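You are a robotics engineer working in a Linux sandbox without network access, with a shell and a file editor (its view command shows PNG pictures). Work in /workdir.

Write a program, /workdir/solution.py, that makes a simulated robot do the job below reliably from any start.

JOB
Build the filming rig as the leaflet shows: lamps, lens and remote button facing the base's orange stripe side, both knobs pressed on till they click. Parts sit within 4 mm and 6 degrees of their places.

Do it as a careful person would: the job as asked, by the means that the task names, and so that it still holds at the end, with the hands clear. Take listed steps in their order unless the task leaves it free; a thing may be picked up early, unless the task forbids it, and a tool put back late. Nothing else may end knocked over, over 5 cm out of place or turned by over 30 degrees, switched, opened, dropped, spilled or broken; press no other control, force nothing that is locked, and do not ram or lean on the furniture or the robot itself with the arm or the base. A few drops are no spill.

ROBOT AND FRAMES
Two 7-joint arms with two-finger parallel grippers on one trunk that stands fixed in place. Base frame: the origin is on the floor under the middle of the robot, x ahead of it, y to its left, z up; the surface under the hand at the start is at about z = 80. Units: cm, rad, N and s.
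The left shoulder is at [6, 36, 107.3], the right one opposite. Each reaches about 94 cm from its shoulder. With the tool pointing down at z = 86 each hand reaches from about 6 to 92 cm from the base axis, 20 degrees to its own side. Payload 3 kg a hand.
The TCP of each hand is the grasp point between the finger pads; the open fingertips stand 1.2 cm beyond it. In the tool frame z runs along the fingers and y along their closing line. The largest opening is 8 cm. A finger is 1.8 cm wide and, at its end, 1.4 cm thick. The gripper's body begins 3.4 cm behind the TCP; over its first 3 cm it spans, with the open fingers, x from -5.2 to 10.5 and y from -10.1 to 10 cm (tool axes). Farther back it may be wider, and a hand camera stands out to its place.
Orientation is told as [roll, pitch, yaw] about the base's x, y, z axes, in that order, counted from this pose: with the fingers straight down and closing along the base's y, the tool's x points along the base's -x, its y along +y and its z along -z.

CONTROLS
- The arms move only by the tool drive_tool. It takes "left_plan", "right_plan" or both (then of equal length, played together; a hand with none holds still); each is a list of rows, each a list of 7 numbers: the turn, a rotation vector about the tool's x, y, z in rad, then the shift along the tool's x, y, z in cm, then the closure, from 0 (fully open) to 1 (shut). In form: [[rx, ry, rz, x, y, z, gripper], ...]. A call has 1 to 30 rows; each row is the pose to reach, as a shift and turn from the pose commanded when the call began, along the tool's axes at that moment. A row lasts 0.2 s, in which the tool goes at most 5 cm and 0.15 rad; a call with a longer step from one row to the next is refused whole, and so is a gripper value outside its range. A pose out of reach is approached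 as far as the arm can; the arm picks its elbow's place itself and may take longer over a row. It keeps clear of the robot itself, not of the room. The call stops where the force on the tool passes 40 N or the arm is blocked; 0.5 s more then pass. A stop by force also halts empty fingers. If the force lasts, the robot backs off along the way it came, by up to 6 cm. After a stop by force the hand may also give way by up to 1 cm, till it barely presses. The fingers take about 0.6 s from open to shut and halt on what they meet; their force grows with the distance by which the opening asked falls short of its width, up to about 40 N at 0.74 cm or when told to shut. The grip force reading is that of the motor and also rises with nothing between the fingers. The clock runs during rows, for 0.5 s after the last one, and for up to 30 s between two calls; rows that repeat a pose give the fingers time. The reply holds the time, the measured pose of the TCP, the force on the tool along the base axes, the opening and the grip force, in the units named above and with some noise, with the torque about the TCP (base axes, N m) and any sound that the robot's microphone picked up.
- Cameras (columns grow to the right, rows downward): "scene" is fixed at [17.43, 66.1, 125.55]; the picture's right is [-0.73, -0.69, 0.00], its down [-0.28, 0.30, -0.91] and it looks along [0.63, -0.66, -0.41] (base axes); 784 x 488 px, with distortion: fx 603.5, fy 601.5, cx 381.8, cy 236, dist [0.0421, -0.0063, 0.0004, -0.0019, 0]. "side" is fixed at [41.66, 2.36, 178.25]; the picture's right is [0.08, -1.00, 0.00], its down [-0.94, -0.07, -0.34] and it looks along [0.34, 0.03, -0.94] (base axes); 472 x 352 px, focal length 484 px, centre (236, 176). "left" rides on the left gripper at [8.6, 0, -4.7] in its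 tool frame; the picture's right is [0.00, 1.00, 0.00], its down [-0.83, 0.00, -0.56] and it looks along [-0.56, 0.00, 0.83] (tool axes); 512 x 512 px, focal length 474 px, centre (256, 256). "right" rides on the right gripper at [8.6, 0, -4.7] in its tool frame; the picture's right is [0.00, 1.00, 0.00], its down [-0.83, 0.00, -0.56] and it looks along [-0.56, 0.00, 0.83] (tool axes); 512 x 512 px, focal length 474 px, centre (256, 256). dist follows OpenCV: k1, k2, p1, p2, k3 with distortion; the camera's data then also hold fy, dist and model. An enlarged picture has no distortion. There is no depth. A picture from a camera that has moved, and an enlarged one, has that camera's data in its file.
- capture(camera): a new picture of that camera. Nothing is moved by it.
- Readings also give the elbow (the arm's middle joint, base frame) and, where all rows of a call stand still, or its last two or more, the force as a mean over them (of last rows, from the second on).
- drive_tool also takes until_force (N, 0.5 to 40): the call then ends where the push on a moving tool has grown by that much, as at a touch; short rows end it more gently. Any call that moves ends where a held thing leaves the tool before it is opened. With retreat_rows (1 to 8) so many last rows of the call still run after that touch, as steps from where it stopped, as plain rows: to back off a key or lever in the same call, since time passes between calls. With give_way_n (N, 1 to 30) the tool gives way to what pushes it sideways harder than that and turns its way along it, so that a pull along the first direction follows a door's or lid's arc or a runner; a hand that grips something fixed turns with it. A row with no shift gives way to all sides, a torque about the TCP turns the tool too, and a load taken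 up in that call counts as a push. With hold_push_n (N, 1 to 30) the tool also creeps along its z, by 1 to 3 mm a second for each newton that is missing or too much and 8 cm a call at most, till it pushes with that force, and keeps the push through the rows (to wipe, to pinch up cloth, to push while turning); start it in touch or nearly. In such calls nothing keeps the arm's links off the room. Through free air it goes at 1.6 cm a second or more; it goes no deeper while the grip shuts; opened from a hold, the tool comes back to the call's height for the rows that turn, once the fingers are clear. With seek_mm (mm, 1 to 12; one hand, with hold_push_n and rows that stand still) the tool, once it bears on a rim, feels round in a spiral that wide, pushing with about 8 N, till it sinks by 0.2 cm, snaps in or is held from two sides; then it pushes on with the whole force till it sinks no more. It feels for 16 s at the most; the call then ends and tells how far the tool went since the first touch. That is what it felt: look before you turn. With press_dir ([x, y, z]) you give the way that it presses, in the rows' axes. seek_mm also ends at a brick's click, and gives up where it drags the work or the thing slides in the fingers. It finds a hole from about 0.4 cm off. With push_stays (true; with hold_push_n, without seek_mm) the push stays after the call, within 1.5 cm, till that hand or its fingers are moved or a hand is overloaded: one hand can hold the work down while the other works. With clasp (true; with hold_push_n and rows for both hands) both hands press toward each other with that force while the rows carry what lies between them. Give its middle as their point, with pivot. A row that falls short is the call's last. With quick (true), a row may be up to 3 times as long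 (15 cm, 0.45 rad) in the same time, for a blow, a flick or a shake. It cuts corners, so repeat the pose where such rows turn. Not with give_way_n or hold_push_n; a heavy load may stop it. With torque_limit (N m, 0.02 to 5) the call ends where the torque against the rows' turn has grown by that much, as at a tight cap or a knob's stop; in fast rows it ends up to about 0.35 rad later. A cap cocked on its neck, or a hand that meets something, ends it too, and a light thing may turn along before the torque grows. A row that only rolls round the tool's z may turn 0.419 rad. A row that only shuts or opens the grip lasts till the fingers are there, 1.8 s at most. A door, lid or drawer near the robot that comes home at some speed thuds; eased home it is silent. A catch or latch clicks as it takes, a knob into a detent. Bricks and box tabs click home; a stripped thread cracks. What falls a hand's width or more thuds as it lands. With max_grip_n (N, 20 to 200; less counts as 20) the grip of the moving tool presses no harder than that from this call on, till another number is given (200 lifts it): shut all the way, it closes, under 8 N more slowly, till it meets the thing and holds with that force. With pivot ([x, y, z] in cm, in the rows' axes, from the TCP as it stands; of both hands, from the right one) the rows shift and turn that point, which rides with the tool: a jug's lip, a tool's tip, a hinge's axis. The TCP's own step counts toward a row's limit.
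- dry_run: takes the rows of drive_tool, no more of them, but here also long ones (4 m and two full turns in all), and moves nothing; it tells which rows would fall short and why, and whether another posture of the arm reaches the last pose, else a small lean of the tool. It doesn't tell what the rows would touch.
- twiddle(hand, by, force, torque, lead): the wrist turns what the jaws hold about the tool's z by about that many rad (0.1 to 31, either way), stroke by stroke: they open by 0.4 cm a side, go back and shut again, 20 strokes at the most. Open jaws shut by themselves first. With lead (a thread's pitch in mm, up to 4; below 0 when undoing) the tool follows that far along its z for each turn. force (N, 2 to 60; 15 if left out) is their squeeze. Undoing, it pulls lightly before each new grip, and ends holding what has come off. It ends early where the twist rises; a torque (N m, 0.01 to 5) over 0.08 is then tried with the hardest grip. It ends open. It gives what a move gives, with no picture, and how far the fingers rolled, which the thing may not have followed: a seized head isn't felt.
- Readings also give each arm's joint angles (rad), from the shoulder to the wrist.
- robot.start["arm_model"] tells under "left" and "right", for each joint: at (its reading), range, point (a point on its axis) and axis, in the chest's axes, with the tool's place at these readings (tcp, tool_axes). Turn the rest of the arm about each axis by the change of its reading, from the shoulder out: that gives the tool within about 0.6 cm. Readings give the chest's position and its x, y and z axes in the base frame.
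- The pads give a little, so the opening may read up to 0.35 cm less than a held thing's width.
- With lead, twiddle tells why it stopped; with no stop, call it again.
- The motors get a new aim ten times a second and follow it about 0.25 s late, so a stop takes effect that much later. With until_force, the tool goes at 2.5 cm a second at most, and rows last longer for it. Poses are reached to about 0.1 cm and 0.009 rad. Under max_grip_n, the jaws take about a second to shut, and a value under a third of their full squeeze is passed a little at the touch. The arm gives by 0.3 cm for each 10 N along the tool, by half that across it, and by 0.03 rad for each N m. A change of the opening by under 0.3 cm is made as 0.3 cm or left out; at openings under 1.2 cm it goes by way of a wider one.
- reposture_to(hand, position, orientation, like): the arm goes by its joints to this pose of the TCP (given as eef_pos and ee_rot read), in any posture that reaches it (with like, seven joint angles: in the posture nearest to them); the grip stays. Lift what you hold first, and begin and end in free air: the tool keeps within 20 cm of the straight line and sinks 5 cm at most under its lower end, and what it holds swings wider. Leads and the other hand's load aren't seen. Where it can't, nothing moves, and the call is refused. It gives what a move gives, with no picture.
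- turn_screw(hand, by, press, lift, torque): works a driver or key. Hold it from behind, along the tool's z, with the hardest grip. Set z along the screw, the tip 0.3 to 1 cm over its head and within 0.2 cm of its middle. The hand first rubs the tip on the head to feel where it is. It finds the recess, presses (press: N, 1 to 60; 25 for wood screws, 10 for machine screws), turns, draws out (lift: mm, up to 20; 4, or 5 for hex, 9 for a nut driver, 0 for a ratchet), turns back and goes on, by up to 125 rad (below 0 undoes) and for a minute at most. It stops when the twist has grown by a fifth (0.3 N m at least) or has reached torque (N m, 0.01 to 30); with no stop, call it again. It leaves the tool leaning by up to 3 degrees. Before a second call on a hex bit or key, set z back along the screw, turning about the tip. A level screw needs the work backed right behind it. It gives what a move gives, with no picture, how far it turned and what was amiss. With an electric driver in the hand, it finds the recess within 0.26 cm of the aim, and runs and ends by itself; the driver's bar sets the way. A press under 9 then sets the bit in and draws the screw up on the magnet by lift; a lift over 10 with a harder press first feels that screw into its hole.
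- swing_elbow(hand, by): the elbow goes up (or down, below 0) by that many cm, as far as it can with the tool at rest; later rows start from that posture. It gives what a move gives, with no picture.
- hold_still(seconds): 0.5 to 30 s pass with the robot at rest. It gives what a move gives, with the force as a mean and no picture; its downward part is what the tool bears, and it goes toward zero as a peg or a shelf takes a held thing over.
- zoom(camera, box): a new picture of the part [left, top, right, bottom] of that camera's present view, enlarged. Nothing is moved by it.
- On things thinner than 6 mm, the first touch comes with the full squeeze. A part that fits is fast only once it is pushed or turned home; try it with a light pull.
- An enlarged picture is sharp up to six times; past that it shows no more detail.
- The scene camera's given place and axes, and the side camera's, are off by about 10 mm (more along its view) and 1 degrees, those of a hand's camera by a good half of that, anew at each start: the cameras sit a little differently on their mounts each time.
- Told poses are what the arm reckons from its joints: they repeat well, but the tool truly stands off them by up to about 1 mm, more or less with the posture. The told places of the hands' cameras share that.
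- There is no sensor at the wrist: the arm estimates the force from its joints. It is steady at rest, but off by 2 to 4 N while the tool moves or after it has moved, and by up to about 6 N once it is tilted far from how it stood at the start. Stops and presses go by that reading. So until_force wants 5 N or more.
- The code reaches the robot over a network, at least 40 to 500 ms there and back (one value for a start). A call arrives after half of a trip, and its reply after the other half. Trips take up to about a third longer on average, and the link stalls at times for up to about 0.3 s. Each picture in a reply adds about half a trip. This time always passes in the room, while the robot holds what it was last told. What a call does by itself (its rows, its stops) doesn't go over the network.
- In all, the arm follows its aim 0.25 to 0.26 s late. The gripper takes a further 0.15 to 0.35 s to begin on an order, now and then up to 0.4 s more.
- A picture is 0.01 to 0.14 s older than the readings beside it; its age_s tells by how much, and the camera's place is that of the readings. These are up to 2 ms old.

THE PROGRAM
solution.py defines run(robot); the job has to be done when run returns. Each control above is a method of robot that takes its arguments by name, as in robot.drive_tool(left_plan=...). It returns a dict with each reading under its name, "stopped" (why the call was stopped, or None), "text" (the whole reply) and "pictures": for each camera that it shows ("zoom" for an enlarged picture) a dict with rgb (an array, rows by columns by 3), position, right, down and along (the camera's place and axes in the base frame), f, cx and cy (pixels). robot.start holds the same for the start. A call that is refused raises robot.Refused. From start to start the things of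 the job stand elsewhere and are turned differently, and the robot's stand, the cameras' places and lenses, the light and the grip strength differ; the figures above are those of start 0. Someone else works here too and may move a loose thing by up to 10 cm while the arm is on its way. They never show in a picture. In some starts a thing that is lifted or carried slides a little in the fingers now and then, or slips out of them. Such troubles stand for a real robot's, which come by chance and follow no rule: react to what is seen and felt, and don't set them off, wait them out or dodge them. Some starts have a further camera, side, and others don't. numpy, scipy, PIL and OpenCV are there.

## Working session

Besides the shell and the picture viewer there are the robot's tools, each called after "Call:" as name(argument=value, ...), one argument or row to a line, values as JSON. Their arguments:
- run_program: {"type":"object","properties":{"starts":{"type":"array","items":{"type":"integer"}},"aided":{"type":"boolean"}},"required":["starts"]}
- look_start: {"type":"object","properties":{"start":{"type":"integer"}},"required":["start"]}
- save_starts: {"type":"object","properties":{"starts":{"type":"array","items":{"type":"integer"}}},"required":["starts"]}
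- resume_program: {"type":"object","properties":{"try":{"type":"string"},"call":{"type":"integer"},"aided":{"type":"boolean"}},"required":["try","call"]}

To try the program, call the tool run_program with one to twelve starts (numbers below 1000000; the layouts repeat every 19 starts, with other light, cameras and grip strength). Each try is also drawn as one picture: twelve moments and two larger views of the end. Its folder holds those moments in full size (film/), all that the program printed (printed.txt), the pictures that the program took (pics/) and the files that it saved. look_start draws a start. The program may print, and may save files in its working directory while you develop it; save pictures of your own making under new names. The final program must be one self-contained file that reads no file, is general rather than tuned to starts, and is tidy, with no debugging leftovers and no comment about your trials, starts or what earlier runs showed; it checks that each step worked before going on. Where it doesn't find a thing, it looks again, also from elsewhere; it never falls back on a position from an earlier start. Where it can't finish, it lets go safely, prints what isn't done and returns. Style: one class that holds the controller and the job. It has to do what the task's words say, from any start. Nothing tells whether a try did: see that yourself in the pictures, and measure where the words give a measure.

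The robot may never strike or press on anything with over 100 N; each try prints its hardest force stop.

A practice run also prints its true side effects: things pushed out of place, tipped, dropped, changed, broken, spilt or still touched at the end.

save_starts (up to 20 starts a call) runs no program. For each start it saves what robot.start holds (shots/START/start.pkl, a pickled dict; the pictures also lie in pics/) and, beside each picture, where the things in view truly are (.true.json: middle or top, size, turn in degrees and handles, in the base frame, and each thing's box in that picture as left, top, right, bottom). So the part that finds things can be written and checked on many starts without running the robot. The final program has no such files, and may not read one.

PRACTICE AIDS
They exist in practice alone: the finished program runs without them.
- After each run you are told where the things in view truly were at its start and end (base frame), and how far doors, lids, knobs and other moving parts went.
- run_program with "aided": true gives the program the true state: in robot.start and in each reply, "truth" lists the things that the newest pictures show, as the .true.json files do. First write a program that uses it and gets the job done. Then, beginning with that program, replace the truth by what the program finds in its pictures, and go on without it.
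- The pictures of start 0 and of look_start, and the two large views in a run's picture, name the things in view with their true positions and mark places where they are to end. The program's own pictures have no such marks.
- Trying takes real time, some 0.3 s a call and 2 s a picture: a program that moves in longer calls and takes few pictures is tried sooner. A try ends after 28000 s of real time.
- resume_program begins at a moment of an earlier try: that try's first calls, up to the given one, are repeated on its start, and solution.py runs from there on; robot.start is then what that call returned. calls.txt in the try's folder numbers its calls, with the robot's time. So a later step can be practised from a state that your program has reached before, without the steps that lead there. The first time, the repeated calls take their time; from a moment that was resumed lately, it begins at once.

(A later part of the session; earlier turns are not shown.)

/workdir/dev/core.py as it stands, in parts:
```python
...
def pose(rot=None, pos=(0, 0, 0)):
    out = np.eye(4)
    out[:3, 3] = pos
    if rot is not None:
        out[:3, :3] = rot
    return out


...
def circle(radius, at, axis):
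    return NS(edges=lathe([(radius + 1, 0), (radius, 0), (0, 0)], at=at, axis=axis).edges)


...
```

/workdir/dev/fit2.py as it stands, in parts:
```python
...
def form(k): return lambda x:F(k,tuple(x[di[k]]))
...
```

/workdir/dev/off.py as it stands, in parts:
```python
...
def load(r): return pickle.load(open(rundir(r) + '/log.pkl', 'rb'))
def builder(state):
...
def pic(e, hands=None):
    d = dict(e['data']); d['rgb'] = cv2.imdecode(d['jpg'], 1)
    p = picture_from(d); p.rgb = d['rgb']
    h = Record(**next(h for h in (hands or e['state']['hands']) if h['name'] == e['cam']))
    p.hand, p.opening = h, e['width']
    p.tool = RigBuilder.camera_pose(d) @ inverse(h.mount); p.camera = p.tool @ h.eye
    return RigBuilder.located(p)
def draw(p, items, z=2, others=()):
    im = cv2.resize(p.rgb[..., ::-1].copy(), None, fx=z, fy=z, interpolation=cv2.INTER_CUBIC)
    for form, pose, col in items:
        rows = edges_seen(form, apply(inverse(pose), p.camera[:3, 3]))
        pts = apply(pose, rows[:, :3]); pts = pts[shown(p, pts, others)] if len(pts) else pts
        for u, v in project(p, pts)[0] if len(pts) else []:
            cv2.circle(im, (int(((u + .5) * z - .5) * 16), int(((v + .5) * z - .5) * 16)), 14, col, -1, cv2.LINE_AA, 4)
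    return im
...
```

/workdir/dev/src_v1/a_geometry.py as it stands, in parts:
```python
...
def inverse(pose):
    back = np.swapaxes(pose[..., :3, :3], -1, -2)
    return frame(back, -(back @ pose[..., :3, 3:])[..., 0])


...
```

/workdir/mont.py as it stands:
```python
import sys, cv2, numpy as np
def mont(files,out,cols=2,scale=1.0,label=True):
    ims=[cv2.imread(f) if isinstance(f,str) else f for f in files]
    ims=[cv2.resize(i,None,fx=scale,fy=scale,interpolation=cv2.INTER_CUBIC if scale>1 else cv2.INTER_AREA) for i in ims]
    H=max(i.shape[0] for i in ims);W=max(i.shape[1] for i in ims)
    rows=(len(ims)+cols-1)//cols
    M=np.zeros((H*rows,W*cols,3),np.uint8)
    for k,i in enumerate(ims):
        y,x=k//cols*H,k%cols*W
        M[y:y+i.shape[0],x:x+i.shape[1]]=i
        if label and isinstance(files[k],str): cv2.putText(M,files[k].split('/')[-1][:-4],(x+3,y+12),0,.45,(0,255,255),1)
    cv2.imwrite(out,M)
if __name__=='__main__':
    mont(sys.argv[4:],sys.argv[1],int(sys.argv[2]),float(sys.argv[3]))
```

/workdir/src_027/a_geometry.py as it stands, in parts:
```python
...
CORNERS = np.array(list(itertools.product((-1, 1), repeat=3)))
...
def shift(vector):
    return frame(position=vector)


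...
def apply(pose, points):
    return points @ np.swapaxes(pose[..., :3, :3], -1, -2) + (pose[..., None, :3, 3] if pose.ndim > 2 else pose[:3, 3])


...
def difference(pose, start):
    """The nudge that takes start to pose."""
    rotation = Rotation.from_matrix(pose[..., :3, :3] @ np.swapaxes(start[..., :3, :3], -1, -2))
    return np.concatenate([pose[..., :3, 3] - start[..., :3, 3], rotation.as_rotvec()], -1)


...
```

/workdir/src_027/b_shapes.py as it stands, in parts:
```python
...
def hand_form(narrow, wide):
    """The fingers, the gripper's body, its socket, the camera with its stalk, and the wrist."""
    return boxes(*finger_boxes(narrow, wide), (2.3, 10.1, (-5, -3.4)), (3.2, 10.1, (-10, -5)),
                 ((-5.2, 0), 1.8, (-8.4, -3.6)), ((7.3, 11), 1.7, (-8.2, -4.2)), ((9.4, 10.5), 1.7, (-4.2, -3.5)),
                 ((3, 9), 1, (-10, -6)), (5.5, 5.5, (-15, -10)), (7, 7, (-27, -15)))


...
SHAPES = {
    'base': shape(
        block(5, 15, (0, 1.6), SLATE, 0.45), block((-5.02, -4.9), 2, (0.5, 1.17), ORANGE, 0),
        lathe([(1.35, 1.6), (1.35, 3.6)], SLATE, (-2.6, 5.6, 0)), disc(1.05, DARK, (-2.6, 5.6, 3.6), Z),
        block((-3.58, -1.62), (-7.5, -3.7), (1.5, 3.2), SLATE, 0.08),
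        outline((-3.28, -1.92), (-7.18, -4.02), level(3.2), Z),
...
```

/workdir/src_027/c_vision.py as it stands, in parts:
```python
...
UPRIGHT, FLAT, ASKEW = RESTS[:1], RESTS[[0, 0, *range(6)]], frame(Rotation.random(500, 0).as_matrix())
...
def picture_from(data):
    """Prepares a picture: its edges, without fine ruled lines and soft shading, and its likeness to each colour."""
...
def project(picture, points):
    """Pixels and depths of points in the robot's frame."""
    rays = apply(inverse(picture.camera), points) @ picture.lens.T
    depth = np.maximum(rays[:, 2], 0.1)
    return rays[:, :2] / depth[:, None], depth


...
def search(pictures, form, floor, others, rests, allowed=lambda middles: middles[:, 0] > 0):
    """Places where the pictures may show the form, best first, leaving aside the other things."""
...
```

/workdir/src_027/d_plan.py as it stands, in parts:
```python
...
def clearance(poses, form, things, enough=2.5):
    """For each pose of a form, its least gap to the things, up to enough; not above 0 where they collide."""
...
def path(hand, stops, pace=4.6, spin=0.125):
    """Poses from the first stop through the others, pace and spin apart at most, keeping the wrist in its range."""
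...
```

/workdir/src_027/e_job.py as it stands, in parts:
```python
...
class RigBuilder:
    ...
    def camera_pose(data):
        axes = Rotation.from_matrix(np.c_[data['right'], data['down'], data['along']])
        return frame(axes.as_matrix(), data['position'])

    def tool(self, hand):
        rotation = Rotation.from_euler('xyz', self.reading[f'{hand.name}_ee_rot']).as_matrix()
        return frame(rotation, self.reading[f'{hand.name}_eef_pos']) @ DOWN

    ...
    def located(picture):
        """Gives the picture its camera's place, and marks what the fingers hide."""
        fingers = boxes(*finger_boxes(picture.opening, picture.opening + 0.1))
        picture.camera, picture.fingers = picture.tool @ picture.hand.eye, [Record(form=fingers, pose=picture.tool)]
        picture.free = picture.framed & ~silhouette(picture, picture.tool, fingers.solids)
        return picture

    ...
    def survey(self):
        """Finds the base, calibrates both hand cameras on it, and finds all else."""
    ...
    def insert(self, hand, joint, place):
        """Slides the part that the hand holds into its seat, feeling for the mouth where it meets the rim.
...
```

```bash
cd /workdir && cat dev/off.py && ls runs/027_start178/pics | head -12 && cat > dev/resurvey.py <<'E'
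"""resurvey.py RUN...: replays the survey from the pictures of a run without harness"""
import sys; sys.path.insert(0,'/workdir/dev')
from off import *
import glob, json, os
from PIL import Image
ST=load('024_start152')['end']
def pics(run):
    for f in sorted(glob.glob(f'/workdir/runs/{run}/pics/*_zoom.png')):
        d=json.load(open(f[:-3]+'json')); d['rgb']=np.array(Image.open(f).convert('RGB')); d['n']=int(os.path.basename(f)[:3]); yield d
def prepared(b,d,hand,opening):
    p=picture_from(d); p.hand,p.opening=hand,opening; p.tool=b.camera_pose(d)@inverse(hand.mount); return b.located(p)
def resurvey(run):
    b=builder(ST); b.things,b.rig,b.racks,b.room,b.backdrops,b.mirages=[],{},[],[],[],[]; b.floor=80.5; b.mat=None
    for h in b.hands: h.eye=h.mount
    it=pics(run); b.seen=[]
    def view(hand,point,yaw,pitch,distance,opening=8):
        b.seen.append(prepared(b,next(it),hand,opening+0.02*(opening==8))); return b.seen[-1]
    b.view=view; b.survey(); return b
if __name__=='__main__':
    for run in sys.argv[1:]:
        b=resurvey(run); base=b.rig['base']
        print(run,'base',base.pose[:3,3].round(2),'mat rel',(inverse(base.pose)@b.mat.pose)[:3,3].round(2),np.degrees(difference(b.mat.pose,base.pose)[5]).round(2))
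        for t in b.things:
            if t.kind in('battery','knob'): print('  ',t.kind,t.lost,apply(t.pose,t.form.middle).round(2),t.pose[:3,2].round(2))
E
OMP_NUM_THREADS=1 python3 dev/resurvey.py 027_start178
python3 - <<'E'
import sys; sys.path.insert(0,'/workdir/dev')
from off import *
import glob,os
for r in sorted(glob.glob('/workdir/runs/02[0-4]_*/log.pkl')):
    r=r.split('/')[-2]; L=load(r); st=L['end']
    print(r,(inverse(st['things'][0]['pose'])@st['mat'])[:2,3].round(2),np.degrees(difference(st['mat'],st['things'][0]['pose'])[5]).round(2))
E
```

```text
"""offline helpers: rebuild the builder from a run's log"""
import pickle, glob, sys, types, os
sys.path.insert(0,'/workdir')
import numpy as np, cv2
np.set_printoptions(precision=3, suppress=True, linewidth=200)
G = {}
exec(''.join(open(f).read() for f in sorted(glob.glob('/workdir/src/[a-e]_*.py'))), G)
globals().update({k: v for k, v in G.items() if not k.startswith('__')})
from mont import mont
def rundir(r):
    return r if os.path.isdir(r) else sorted(glob.glob(f'/workdir/runs/*{r}'))[-1]
def load(r): return pickle.load(open(rundir(r) + '/log.pkl', 'rb'))
def builder(state):
    b = RigBuilder.__new__(RigBuilder)
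    b.floor = state['floor']; b.failed_moves = []; b.mirages = []; b.rig = {}; b.things = []
    for t in state['things']:
        st = next((s for s in STEPS if s.name == t['step']), None)
        b.things.append(Record(kind=t['kind'], form=SHAPES[t['kind']], pose=t['pose'], cov=t['cov'], lost=t['lost'], strayed=t.get('strayed', False), step=st))
        if st: b.rig[st.name] = b.things[-1]
        if t['kind'] == 'base': b.rig['base'] = b.things[-1]
    b.racks = [t for t in b.things if t.kind.endswith('rack')]
    b.hands = [Record(**{'failures': [], **h}) for h in state['hands']]
    for h in b.hands: h.load = b.things[h.load] if isinstance(h.load, int) and h.load is not None and h.load is not False else None
    if state['mat'] is not None:
        b.mat = Record(form=SHAPES['mat'], pose=state['mat'], lost=False)
        b.room = [b.mat, *surroundings(b.mat.pose)]
    b.working = b.hands[0]
    return b
def pic(e, hands=None):
    d = dict(e['data']); d['rgb'] = cv2.imdecode(d['jpg'], 1)
    p = picture_from(d); p.rgb = d['rgb']
    h = Record(**next(h for h in (hands or e['state']['hands']) if h['name'] == e['cam']))
    p.hand, p.opening = h, e['width']
    p.tool = RigBuilder.camera_pose(d) @ inverse(h.mount); p.camera = p.tool @ h.eye
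    return RigBuilder.located(p)
def draw(p, items, z=2, others=()):
    im = cv2.resize(p.rgb[..., ::-1].copy(), None, fx=z, fy=z, interpolation=cv2.INTER_CUBIC)
    for form, pose, col in items:
        rows = edges_seen(form, apply(inverse(pose), p.camera[:3, 3]))
        pts = apply(pose, rows[:, :3]); pts = pts[shown(p, pts, others)] if len(pts) else pts
        for u, v in project(p, pts)[0] if len(pts) else []:
            cv2.circle(im, (int(((u + .5) * z - .5) * 16), int(((v + .5) * z - .5) * 16)), 14, col, -1, cv2.LINE_AA, 4)
    return im
def show(r, idx, out, z=1.5, cols=2, crop=None, marks=True):
    L = load(r); ims = []
    for i in idx:
        e = L['log'][i]; p = pic(e, L['end']['hands']); items = []
        for f in e['fits'] if marks else []:
            if f['pose'] is not None and f['kind'] in SHAPES: items.append((SHAPES[f['kind']], f['pose'], (255, 0, 255) if f['q'] > .45 else (255, 0, 0)))
        im = draw(p, items, z)
        if crop: im = im[int(crop[1] * z):int(crop[3] * z), int(crop[0] * z):int(crop[2] * z)].copy()
        cv2.putText(im, str(i), (5, 20), 0, .7, (255, 255, 0), 2); ims.append(im)
    mont(ims, out, cols, 1)
if __name__ == '__main__':
    a = sys.argv
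    show(a[1], [int(x) for x in a[2].split()], a[3], float(a[4]) if len(a) > 4 else 1.5, int(a[5]) if len(a) > 5 else 2, [int(x) for x in a[6].split()] if len(a) > 6 and a[6] else None, len(a) <= 7)
000_left.json
000_left.png
000_right.json
000_right.png
000_scene.json
000_scene.png
000_side.json
000_side.png
003_zoom.json
003_zoom.png
006_zoom.json
006_zoom.png
027_start178 base [ 67.31 -10.09  80.43] mat rel [-0.75  0.05 -0.  ] 0.01
   battery False [ 56.84 -46.11  82.99] [-0.   -0.01  1.  ]
   battery False [ 36.63 -32.63  82.79] [ 0.05  0.1  -0.99]
   knob False [57.27 25.91 81.22] [-0.  0.  1.]
   knob False [63.27 25.91 81.22] [-0.  0.  1.]
020_start10 [1.09 0.17] 0.0
020_start13 [-0.87 -0.15] -0.01
020_start14 [-0.92  0.05] 0.04
020_start17 [-0.77  0.11] 0.11
020_start4 [-0.89  0.01] -0.0
020_start7 [-0.85 -0.02] -0.08
021_start42 [-0.81  0.04] -0.01
021_start45 [-0.76  0.02] -0.06
021_start46 [-0.85  0.05] -0.05
021_start51 [-0.85  0.03] -0.06
021_start52 [-0.82 -0.11] 0.06
021_start55 [-0.71  0.02] 0.02
022_start45 [-0.76  0.  ] -0.04
023_start135 [-0.87  0.1 ] -0.06
023_start142 [-0.83  0.07] 0.01
023_start144 [-0.92 -0.11] -0.1
023_start145 [-0.81  0.03] 0.0
023_start148 [-0.85 -0.14] -0.01
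023_start151 [-0.81 -0.13] -0.01
024_start152 [-0.96 -0.06] 0.01
024_start153 [-0.92 -0.06] -0.01
024_start156 [-0.92 -0.05] -0.06
024_start163 [-0.97  0.11] -0.01
024_start167 [-0.79  0.13] 0.02
024_start169 [-0.81 -0.02] 0.02
```

```bash
cd /workdir && sed -n '/^def finger_boxes/,/^SHAPES/p' src/b_shapes.py; grep -n "def hand_form" -A16 src/b_shapes.py; cat > /tmp/t178.py <<'E'
import sys; sys.path.insert(0,'/workdir/dev')
from resurvey import *
b=resurvey('027_start178')
pickle.dump([(h.eye,h.mount) for h in b.hands]+[b.mat.pose,b.floor],open('/tmp/s178.pkl','wb'))
P={d['n']:d for d in pics('027_start178')}
form=SHAPES['battery']
for n in (289,292,315,328,341,354,367,380,394,407,421,434,448,460,474,487,501,513,527,540,553,566,577,583,588,594,599,601,606):
    d=P[n]
    out=[]
    for h in b.hands:
        p=prepared(b,d,h,5.1)
        pl=search([p],form,b.floor-0.5,[],FLAT)
        if not pl: continue
        q=pl[0]; goal=p.tool@shift(7*Z)
        hf=hand_form(3.8,5.1)
        pts=apply(goal,(hf.solids[:,None,:3]+hf.solids[:,None,3:]*CORNERS).reshape(-1,3))
        lo=pts[pts[:,2].argmin()]
        out.append(f"{h.name[0]} q{q.quality:.2f} mid{apply(q.pose,form.middle).round(2)} z{q.pose[:3,2].round(1)} goal{goal[:3,3].round(2)} app{goal[:3,2].round(2)} low{lo.round(2)} clr{[round(float(clearance(goal[None],hf,[t])[0]),2) for t in b.room[:2]]}")
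    print(n,*out,sep='\n   ')
E
OMP_NUM_THREADS=1 python3 /tmp/t178.py
```

```text
def finger_boxes(narrow, wide):
    """The room that the fingers sweep between two openings, in the tool's frame."""
    return [(x, (side * (narrow / 2 + inner), side * (wide / 2 + outer)), z) for side in (-1, 1)
            for x, inner, outer, z in ((0.9, 0, 1.45, (-0.65, 0.9)), (0.7, 0, 1.45, (0.9, 1.15)),
                                       (1.05, 0.6, 2.6, (-3.4, -0.65)))]


def hand_form(narrow, wide):
    """The fingers, the gripper's body, its socket, the camera with its stalk, and the wrist."""
    return boxes(*finger_boxes(narrow, wide), (2.3, 10.1, (-5, -3.4)), (3.2, 10.1, (-10, -5)),
                 ((-5.2, 0), 1.8, (-8.4, -3.6)), ((7.3, 11), 1.7, (-8.2, -4.2)), ((9.4, 10.5), 1.7, (-4.2, -3.5)),
                 ((3, 9), 1, (-10, -6)), (5.5, 5.5, (-15, -10)), (7, 7, (-27, -15)))


POST_SOCKETS = [(1.8, y) for y in (11, 0, -11)]
SHAPES = {
133:def hand_form(narrow, wide):
134-    """The fingers, the gripper's body, its socket, the camera with its stalk, and the wrist."""
135-    return boxes(*finger_boxes(narrow, wide), (2.3, 10.1, (-5, -3.4)), (3.2, 10.1, (-10, -5)),
136-                 ((-5.2, 0), 1.8, (-8.4, -3.6)), ((7.3, 11), 1.7, (-8.2, -4.2)), ((9.4, 10.5), 1.7, (-4.2, -3.5)),
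137-                 ((3, 9), 1, (-10, -6)), (5.5, 5.5, (-15, -10)), (7, 7, (-27, -15)))
138-
139-
140-POST_SOCKETS = [(1.8, y) for y in (11, 0, -11)]
141-SHAPES = {
142-    'base': shape(
143-        block(5, 15, (0, 1.6), SLATE, 0.45), block((-5.02, -4.9), 2, (0.5, 1.17), ORANGE, 0),
144-        lathe([(1.35, 1.6), (1.35, 3.6)], SLATE, (-2.6, 5.6, 0)), disc(1.05, DARK, (-2.6, 5.6, 3.6), Z),
145-        block((-3.58, -1.62), (-7.5, -3.7), (1.5, 3.2), SLATE, 0.08),
146-        outline((-3.28, -1.92), (-7.18, -4.02), level(3.2), Z),
147-        *[piece for x, y in POST_SOCKETS for piece in (
148-            block((x - 1.3, x + 1.3), (y - 1.3, y + 1.3), (1.5, 4), SLATE, 0.1),
149-            outline((x - 0.857, x + 0.857), (y - 0.857, y + 0.857), level(4), Z))]),
289
   l q0.65 mid[46.42 -1.4  80.71] z[-0.  1.  0.] goal[46.5  -1.85 83.6 ] app[-0.01  0.71 -0.7 ] low[50.49 -1.47 82.27] clr[2.34, 2.31]
   r q0.62 mid[46.87 -2.3  82.85] z[ 0.1 -0.  -1. ] goal[46.49 -1.67 83.54] app[-0.01  0.71 -0.7 ] low[50.48 -1.3  82.21] clr[2.35, 2.25]
292
   l q0.73 mid[46.47 -1.43 80.74] z[-0.  1. -0.] goal[46.15 -1.54 83.75] app[ 0.1   0.38 -0.92] low[42.29 -1.66 82.04] clr[2.5, 2.08]
   r q0.65 mid[44.71 -1.17 82.26] z[-0.  -0.1 -1. ] goal[46.15 -1.4  83.63] app[ 0.1   0.38 -0.92] low[42.3  -1.52 81.92] clr[2.5, 1.95]
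315
   l q0.80 mid[46.48 -1.43 80.89] z[-0.  1.  0.] goal[46.44  0.27 81.59] app[-0.   -0.41 -0.91] low[50.43  0.45 80.24] clr[1.28, 0.28]
   r q0.80 mid[45.86 -0.15 81.55] z[-0.  1. -0.] goal[46.43  0.28 81.41] app[-0.   -0.41 -0.91] low[50.42  0.46 80.06] clr[1.23, 0.11]
328
   l q0.65 mid[46.09 -1.59 79.25] z[-0.   1.  -0.1] goal[46.73  0.49 81.3 ] app[ 0.01 -0.71 -0.71] low[42.74  0.17 79.95] clr[0.92, -0.01]
   r q0.66 mid[46.7  -1.44 80.65] z[-0.   1.  -0.1] goal[46.74  0.32 81.23] app[ 0.01 -0.71 -0.71] low[42.75 -0.   79.89] clr[0.91, -0.08]
341
   l q0.80 mid[46.5  -1.43 80.87] z[-0.  1.  0.] goal[46.35  0.05 81.53] app[-0.   -0.41 -0.91] low[50.35  0.21 80.19] clr[1.3, 0.23]
   r q0.80 mid[45.89 -0.15 81.52] z[-0.  1. -0.] goal[46.34  0.05 81.35] app[-0.   -0.41 -0.91] low[50.34  0.22 80.01] clr[1.31, 0.05]
354
   l q0.71 mid[46.05 -1.58 79.17] z[ 0.   1.  -0.1] goal[46.61  0.59 81.5 ] app[ 0.   -0.7  -0.71] low[42.61  0.27 80.19] clr[1.04, 0.22]
   r q0.71 mid[46.67 -1.43 80.56] z[ 0.   1.  -0.1] goal[46.62  0.42 81.44] app[ 0.   -0.7  -0.71] low[42.62  0.1  80.12] clr[1.03, 0.16]
367
   l q0.79 mid[46.47 -1.43 80.89] z[-0.  1.  0.] goal[46.48  0.12 81.5 ] app[ 0.   -0.41 -0.91] low[50.48  0.31 80.16] clr[1.2, 0.2]
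   r q0.79 mid[45.85 -0.15 81.54] z[-0.  1. -0.] goal[46.47  0.12 81.32] app[ 0.   -0.41 -0.91] low[50.47  0.31 79.98] clr[1.2, 0.03]
380
   l q0.73 mid[46.16 -1.59 79.15] z[-0.   1.  -0.1] goal[46.43  0.61 81.48] app[ 0.01 -0.71 -0.71] low[42.44  0.26 80.17] clr[1.23, 0.2]
   r q0.73 mid[46.73 -1.44 80.54] z[ 0.   1.  -0.1] goal[46.45  0.44 81.42] app[ 0.01 -0.71 -0.71] low[42.45  0.09 80.11] clr[1.22, 0.14]
394
   l q0.79 mid[46.5  -1.43 80.87] z[-0.  1.  0.] goal[46.52  0.16 81.5 ] app[-0.   -0.41 -0.91] low[50.51  0.31 80.15] clr[1.19, 0.2]
   r q0.79 mid[45.88 -0.14 81.52] z[-0.  1. -0.] goal[46.51  0.16 81.32] app[-0.   -0.41 -0.91] low[50.51  0.31 79.98] clr[1.14, 0.02]
407
   l q0.73 mid[46.12 -1.59 79.15] z[-0.   1.  -0.1] goal[46.64  0.6  81.41] app[ 0.   -0.71 -0.71] low[42.64  0.28 80.09] clr[1.01, 0.12]
   r q0.73 mid[46.73 -1.43 80.56] z[-0.   1.  -0.1] goal[46.65  0.42 81.35] app[ 0.   -0.71 -0.71] low[42.65  0.11 80.02] clr[1.0, 0.06]
421
   l q0.78 mid[46.48 -1.4  80.88] z[-0.  1.  0.] goal[46.38  0.13 81.42] app[-0.   -0.41 -0.91] low[50.37  0.3  80.07] clr[1.29, 0.11]
   r q0.61 mid[46.02 -1.29 80.99] z[ 0.  1. -0.] goal[46.37  0.13 81.24] app[ 0.   -0.41 -0.91] low[50.36  0.31 79.89] clr[1.29, -0.06]
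434
   l q0.68 mid[46.14 -1.59 79.17] z[-0.   1.  -0.1] goal[46.52  0.7  81.67] app[ 0.01 -0.7  -0.71] low[42.52  0.37 80.35] clr[1.14, 0.39]
   r q0.73 mid[46.7  -1.43 80.6 ] z[ 0.   1.  -0.1] goal[46.53  0.53 81.61] app[ 0.   -0.7  -0.71] low[42.53  0.2  80.29] clr[1.12, 0.32]
448
   l q0.79 mid[46.49 -1.42 80.89] z[-0.  1.  0.] goal[46.51  0.14 81.48] app[-0.   -0.41 -0.91] low[50.51  0.29 80.13] clr[1.17, 0.18]
   r q0.79 mid[45.88 -0.13 81.53] z[-0.  1. -0.] goal[46.5   0.14 81.3 ] app[-0.   -0.41 -0.91] low[50.5   0.29 79.96] clr[1.15, -0.0]
460
   l q0.72 mid[46.08 -1.59 79.17] z[-0.   1.  -0.1] goal[46.74  0.65 81.49] app[ 0.   -0.7  -0.71] low[42.74  0.33 80.17] clr[0.91, 0.21]
   r q0.72 mid[46.7  -1.43 80.56] z[-0.   1.  -0.1] goal[46.75  0.48 81.43] app[ 0.   -0.71 -0.71] low[42.75  0.16 80.11] clr[0.9, 0.14]
474
   l q0.79 mid[46.49 -1.43 80.89] z[-0.  1.  0.] goal[46.34  0.08 81.53] app[-0.   -0.41 -0.91] low[50.33  0.24 80.17] clr[1.31, 0.22]
   r q0.79 mid[45.88 -0.15 81.54] z[-0.  1. -0.] goal[46.33  0.08 81.34] app[-0.   -0.41 -0.91] low[50.33  0.24 80.  ] clr[1.32, 0.04]
487
   l q0.73 mid[46.09 -1.57 79.21] z[ 0.   1.  -0.1] goal[46.61  0.5  81.32] app[ 0.   -0.71 -0.71] low[42.61  0.17 80.01] clr[1.04, 0.05]
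   r q0.72 mid[46.72 -1.41 80.6 ] z[-0.   1.  -0.1] goal[46.62  0.33 81.26] app[ 0.   -0.71 -0.71] low[42.62 -0.   79.95] clr[1.03, -0.01]
501
   l q0.79 mid[46.49 -1.46 80.86] z[-0.  1.  0.] goal[46.49  0.12 81.48] app[-0.   -0.41 -0.91] low[50.49  0.29 80.13] clr[1.16, 0.17]
   r q0.79 mid[45.88 -0.18 81.5 ] z[-0.  1. -0.] goal[46.48  0.12 81.3 ] app[-0.   -0.41 -0.91] low[50.48  0.29 79.95] clr[1.17, -0.01]
513
   l q0.73 mid[46.11 -1.58 79.17] z[-0.   1.  -0.1] goal[46.53  0.58 81.55] app[ 0.   -0.71 -0.71] low[50.53  0.27 80.23] clr[1.12, 0.28]
   r q0.73 mid[46.72 -1.42 80.57] z[-0.   1.  -0.1] goal[46.54  0.41 81.48] app[-0.   -0.71 -0.71] low[50.54  0.09 80.17] clr[1.11, 0.21]
527
   l q0.79 mid[46.5  -1.44 80.89] z[-0.  1.  0.] goal[46.49  0.03 81.53] app[-0.   -0.42 -0.91] low[50.49  0.19 80.19] clr[1.22, 0.23]
   r q0.79 mid[45.89 -0.15 81.52] z[-0.  1. -0.] goal[46.48  0.03 81.35] app[-0.   -0.42 -0.91] low[50.48  0.19 80.01] clr[1.17, 0.05]
540
   l q0.74 mid[46.1  -1.59 79.2 ] z[ 0.   1.  -0.1] goal[46.79  0.42 81.38] app[ 0.   -0.71 -0.71] low[42.79  0.1  80.06] clr[0.86, 0.1]
   r q0.73 mid[46.75 -1.43 80.6 ] z[-0.   1.  -0.1] goal[46.8   0.25 81.32] app[ 0.   -0.71 -0.71] low[42.8  -0.07 80.  ] clr[0.85, 0.04]
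553
   l q0.80 mid[46.48 -1.39 80.88] z[-0.  1.  0.] goal[46.48  0.1  81.55] app[-0.   -0.42 -0.91] low[50.47  0.27 80.2 ] clr[1.23, 0.24]
   r q0.80 mid[45.86 -0.3  81.43] z[-0.  1. -0.] goal[46.47  0.11 81.37] app[-0.   -0.42 -0.91] low[50.46  0.27 80.02] clr[1.19, 0.06]
566
   l q0.65 mid[46.09 -1.55 79.26] z[-0.   1.  -0.1] goal[46.62  0.68 81.52] app[ 0.   -0.7  -0.71] low[42.62  0.36 80.21] clr[1.03, 0.25]
   r q0.73 mid[46.67 -1.39 80.66] z[-0.  1. -0.] goal[46.63  0.51 81.46] app[ 0.   -0.71 -0.71] low[42.63  0.19 80.15] clr[1.02, 0.18]
577
   l q0.74 mid[46.09 -0.29 79.45] z[0.  1.  0.1] goal[46.6   0.41 81.47] app[ 0.   -0.01 -1.  ] low[42.61  1.12 80.3 ] clr[1.67, 0.34]
   r q0.74 mid[46.69 -1.24 80.73] z[-0.  1.  0.] goal[46.61  0.33 81.31] app[ 0.   -0.01 -1.  ] low[42.62  1.04 80.14] clr[1.5, 0.17]
583
   l q0.37 mid[49.01  3.52 80.84] z[ 0.7  0.7 -0. ] goal[47.95  2.18 77.5 ] app[-0.01  0.   -1.  ] low[51.26 -0.16 76.32] clr[0.38, -3.64]
   r q0.37 mid[54.5   7.   80.28] z[-0.8 -0.6 -0.1] goal[47.9   2.12 77.33] app[-0.01  0.   -1.  ] low[51.21 -0.22 76.15] clr[0.2, -3.81]
588
   l q0.67 mid[47.01  2.03 79.58] z[0.7 0.7 0. ] goal[48.    2.23 81.87] app[-0. -0. -1.] low[45.68  5.55 80.71] clr[1.34, 0.74]
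   r q0.67 mid[46.82  0.97 80.68] z[0.7 0.7 0. ] goal[47.96  2.17 81.7 ] app[-0. -0. -1.] low[45.63  5.49 80.55] clr[1.39, 0.58]
594
   l q0.79 mid[46.49  0.84 80.85] z[0.7 0.7 0. ] goal[47.92  2.28 81.45] app[-0.15 -0.15 -0.98] low[45.39  5.41 80.18] clr[1.41, 0.21]
   r q0.79 mid[46.83  2.06 81.76] z[ 0.7  0.7 -0. ] goal[47.95  2.32 81.27] app[-0.14 -0.15 -0.98] low[45.41  5.45 80.  ] clr[1.24, 0.03]
599
   l q0.30 mid[ 80.7  -34.17  81.8 ] z[ 0.5 -0.8  0.2] goal[ 59.7    3.54 107.15] app[-0.01 -0.   -1.  ] low[ 63.21   5.56 105.98] clr[2.5, 2.5]
   r q0.32 mid[ 82.03 -37.72  82.13] z[-0.5  0.8  0.1] goal[ 59.64   3.59 106.99] app[-0.01 -0.   -1.  ] low[ 63.16   5.62 105.82] clr[2.5, 2.5]
601
   l q0.67 mid[46.53  1.08 80.55] z[ 0.7  0.7 -0. ] goal[ 55.77 -19.25 107.15] app[-0.  0. -1.] low[ 59.27 -21.3  105.99] clr[2.5, 2.5]
   r q0.66 mid[46.59  0.36 81.48] z[0.7 0.7 0. ] goal[ 55.72 -19.32 106.98] app[-0.  0. -1.] low[ 59.23 -21.36 105.82] clr[2.5, 2.5]
606
   l q0.73 mid[46.2   1.21 79.42] z[ 0.7  0.7 -0. ] goal[48.65  2.72 81.8 ] app[-0.5  -0.5  -0.71] low[51.26 -0.31 80.48] clr[0.24, 0.52]
   r q0.73 mid[46.75  0.87 80.81] z[ 0.7  0.7 -0. ] goal[48.53  2.6  81.73] app[-0.5  -0.5  -0.71] low[51.14 -0.44 80.41] clr[0.17, 0.46]
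```

```bash
cd /workdir && cat > /tmp/t178b.py <<'E'
import sys; sys.path.insert(0,'/workdir/dev')
from resurvey import *
b=builder(ST); S=pickle.load(open('/tmp/s178.pkl','rb'))
for h,(e,m) in zip(b.hands,S): h.eye=e
mat=S[2]
P={d['n']:d for d in pics('027_start178')}
ims=[]
for n,h in ((3,0),(6,0),(20,1),(22,1),(315,0),(328,1)):
    p=prepared(b,P[n],b.hands[h],5.1); p.rgb=P[n]['rgb']
    ims.append(draw(p,[(SHAPES['mat'],mat,(255,0,255))],1.2))
mont(ims,'/tmp/o178.png',3,1)
E
OMP_NUM_THREADS=1 python3 /tmp/t178b.py
```

```text
(no output)
```

View /tmp/o178.png

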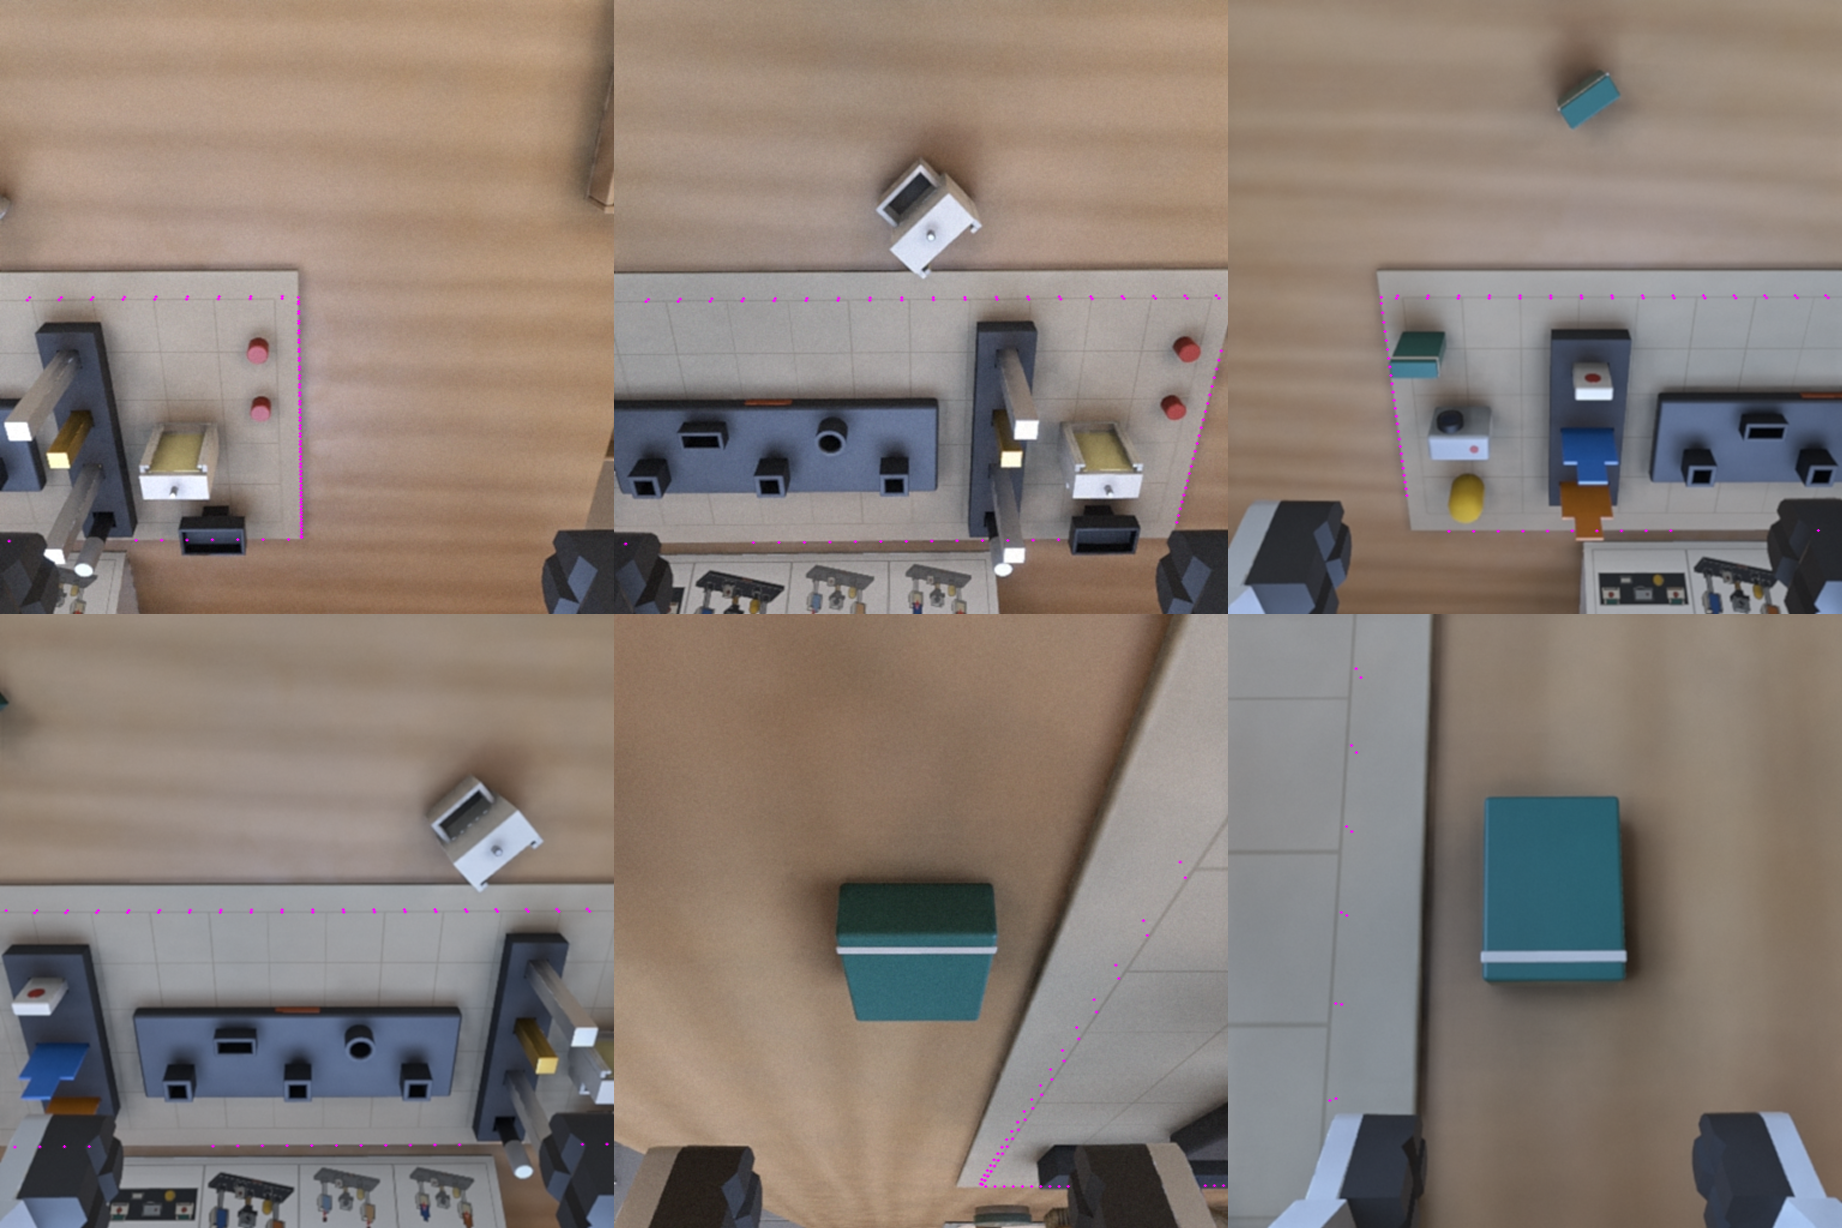

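```bash
cd /workdir && cat > /tmp/matm.py <<'E'
import sys; sys.path.insert(0,'/workdir/dev')
from off import *
runs=['017_start0','018_start1','017_start2','017_start3','018_start4','018_start5','017_start6','020_start7','018_start8','023_start142','020_start10','023_start144','023_start145','020_start13','020_start14','023_start148','017_start16','020_start17','023_start151']
ims=[]
for r in runs:
    L=load(r); base=L['log'][13]['state']['things'][0]['pose']; s=8
    # rectified: columns = y from +46 to -46, rows = x from -22 to 18
    u,v=np.meshgrid(np.arange(92*s),np.arange(40*s)); pts=np.c_[(v.ravel()/s-22),(46-u.ravel()/s),0*u.ravel()]
    out=np.zeros((40*s,92*s,3),np.uint8)
    for i in (1,7,0,6):
        p=pic(L['log'][i],L['end']['hands']); px=project(p,apply(base,pts))[0].reshape(40*s,92*s,2).astype(np.float32)
        w=cv2.remap(p.rgb[...,::-1],px,None,cv2.INTER_LINEAR); ok=cv2.remap(np.uint8(p.free),px,None,cv2.INTER_NEAREST)>0
        if i in(0,6): ok&=np.abs(46-u/s)>24
        out[ok]=w[ok]
    for x in (-17,13):
        for y in range(-40,41,4): cv2.circle(out,(int((46-y)*s),int((x+22)*s)),1,(255,0,255),-1)
    for y in (-39.5,39.5):
        for x in range(-17,14,3): cv2.circle(out,(int((46-y)*s),int((x+22)*s)),1,(255,0,255),-1)
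    cv2.putText(out,r,(5,16),0,.6,(0,255,255),2); ims.append(out)
mont(ims[:10],'/tmp/mat_a.png',2,1); mont(ims[10:],'/tmp/mat_b.png',2,1)
E
OMP_NUM_THREADS=1 python3 /tmp/matm.py
```

```text
(no output)
```

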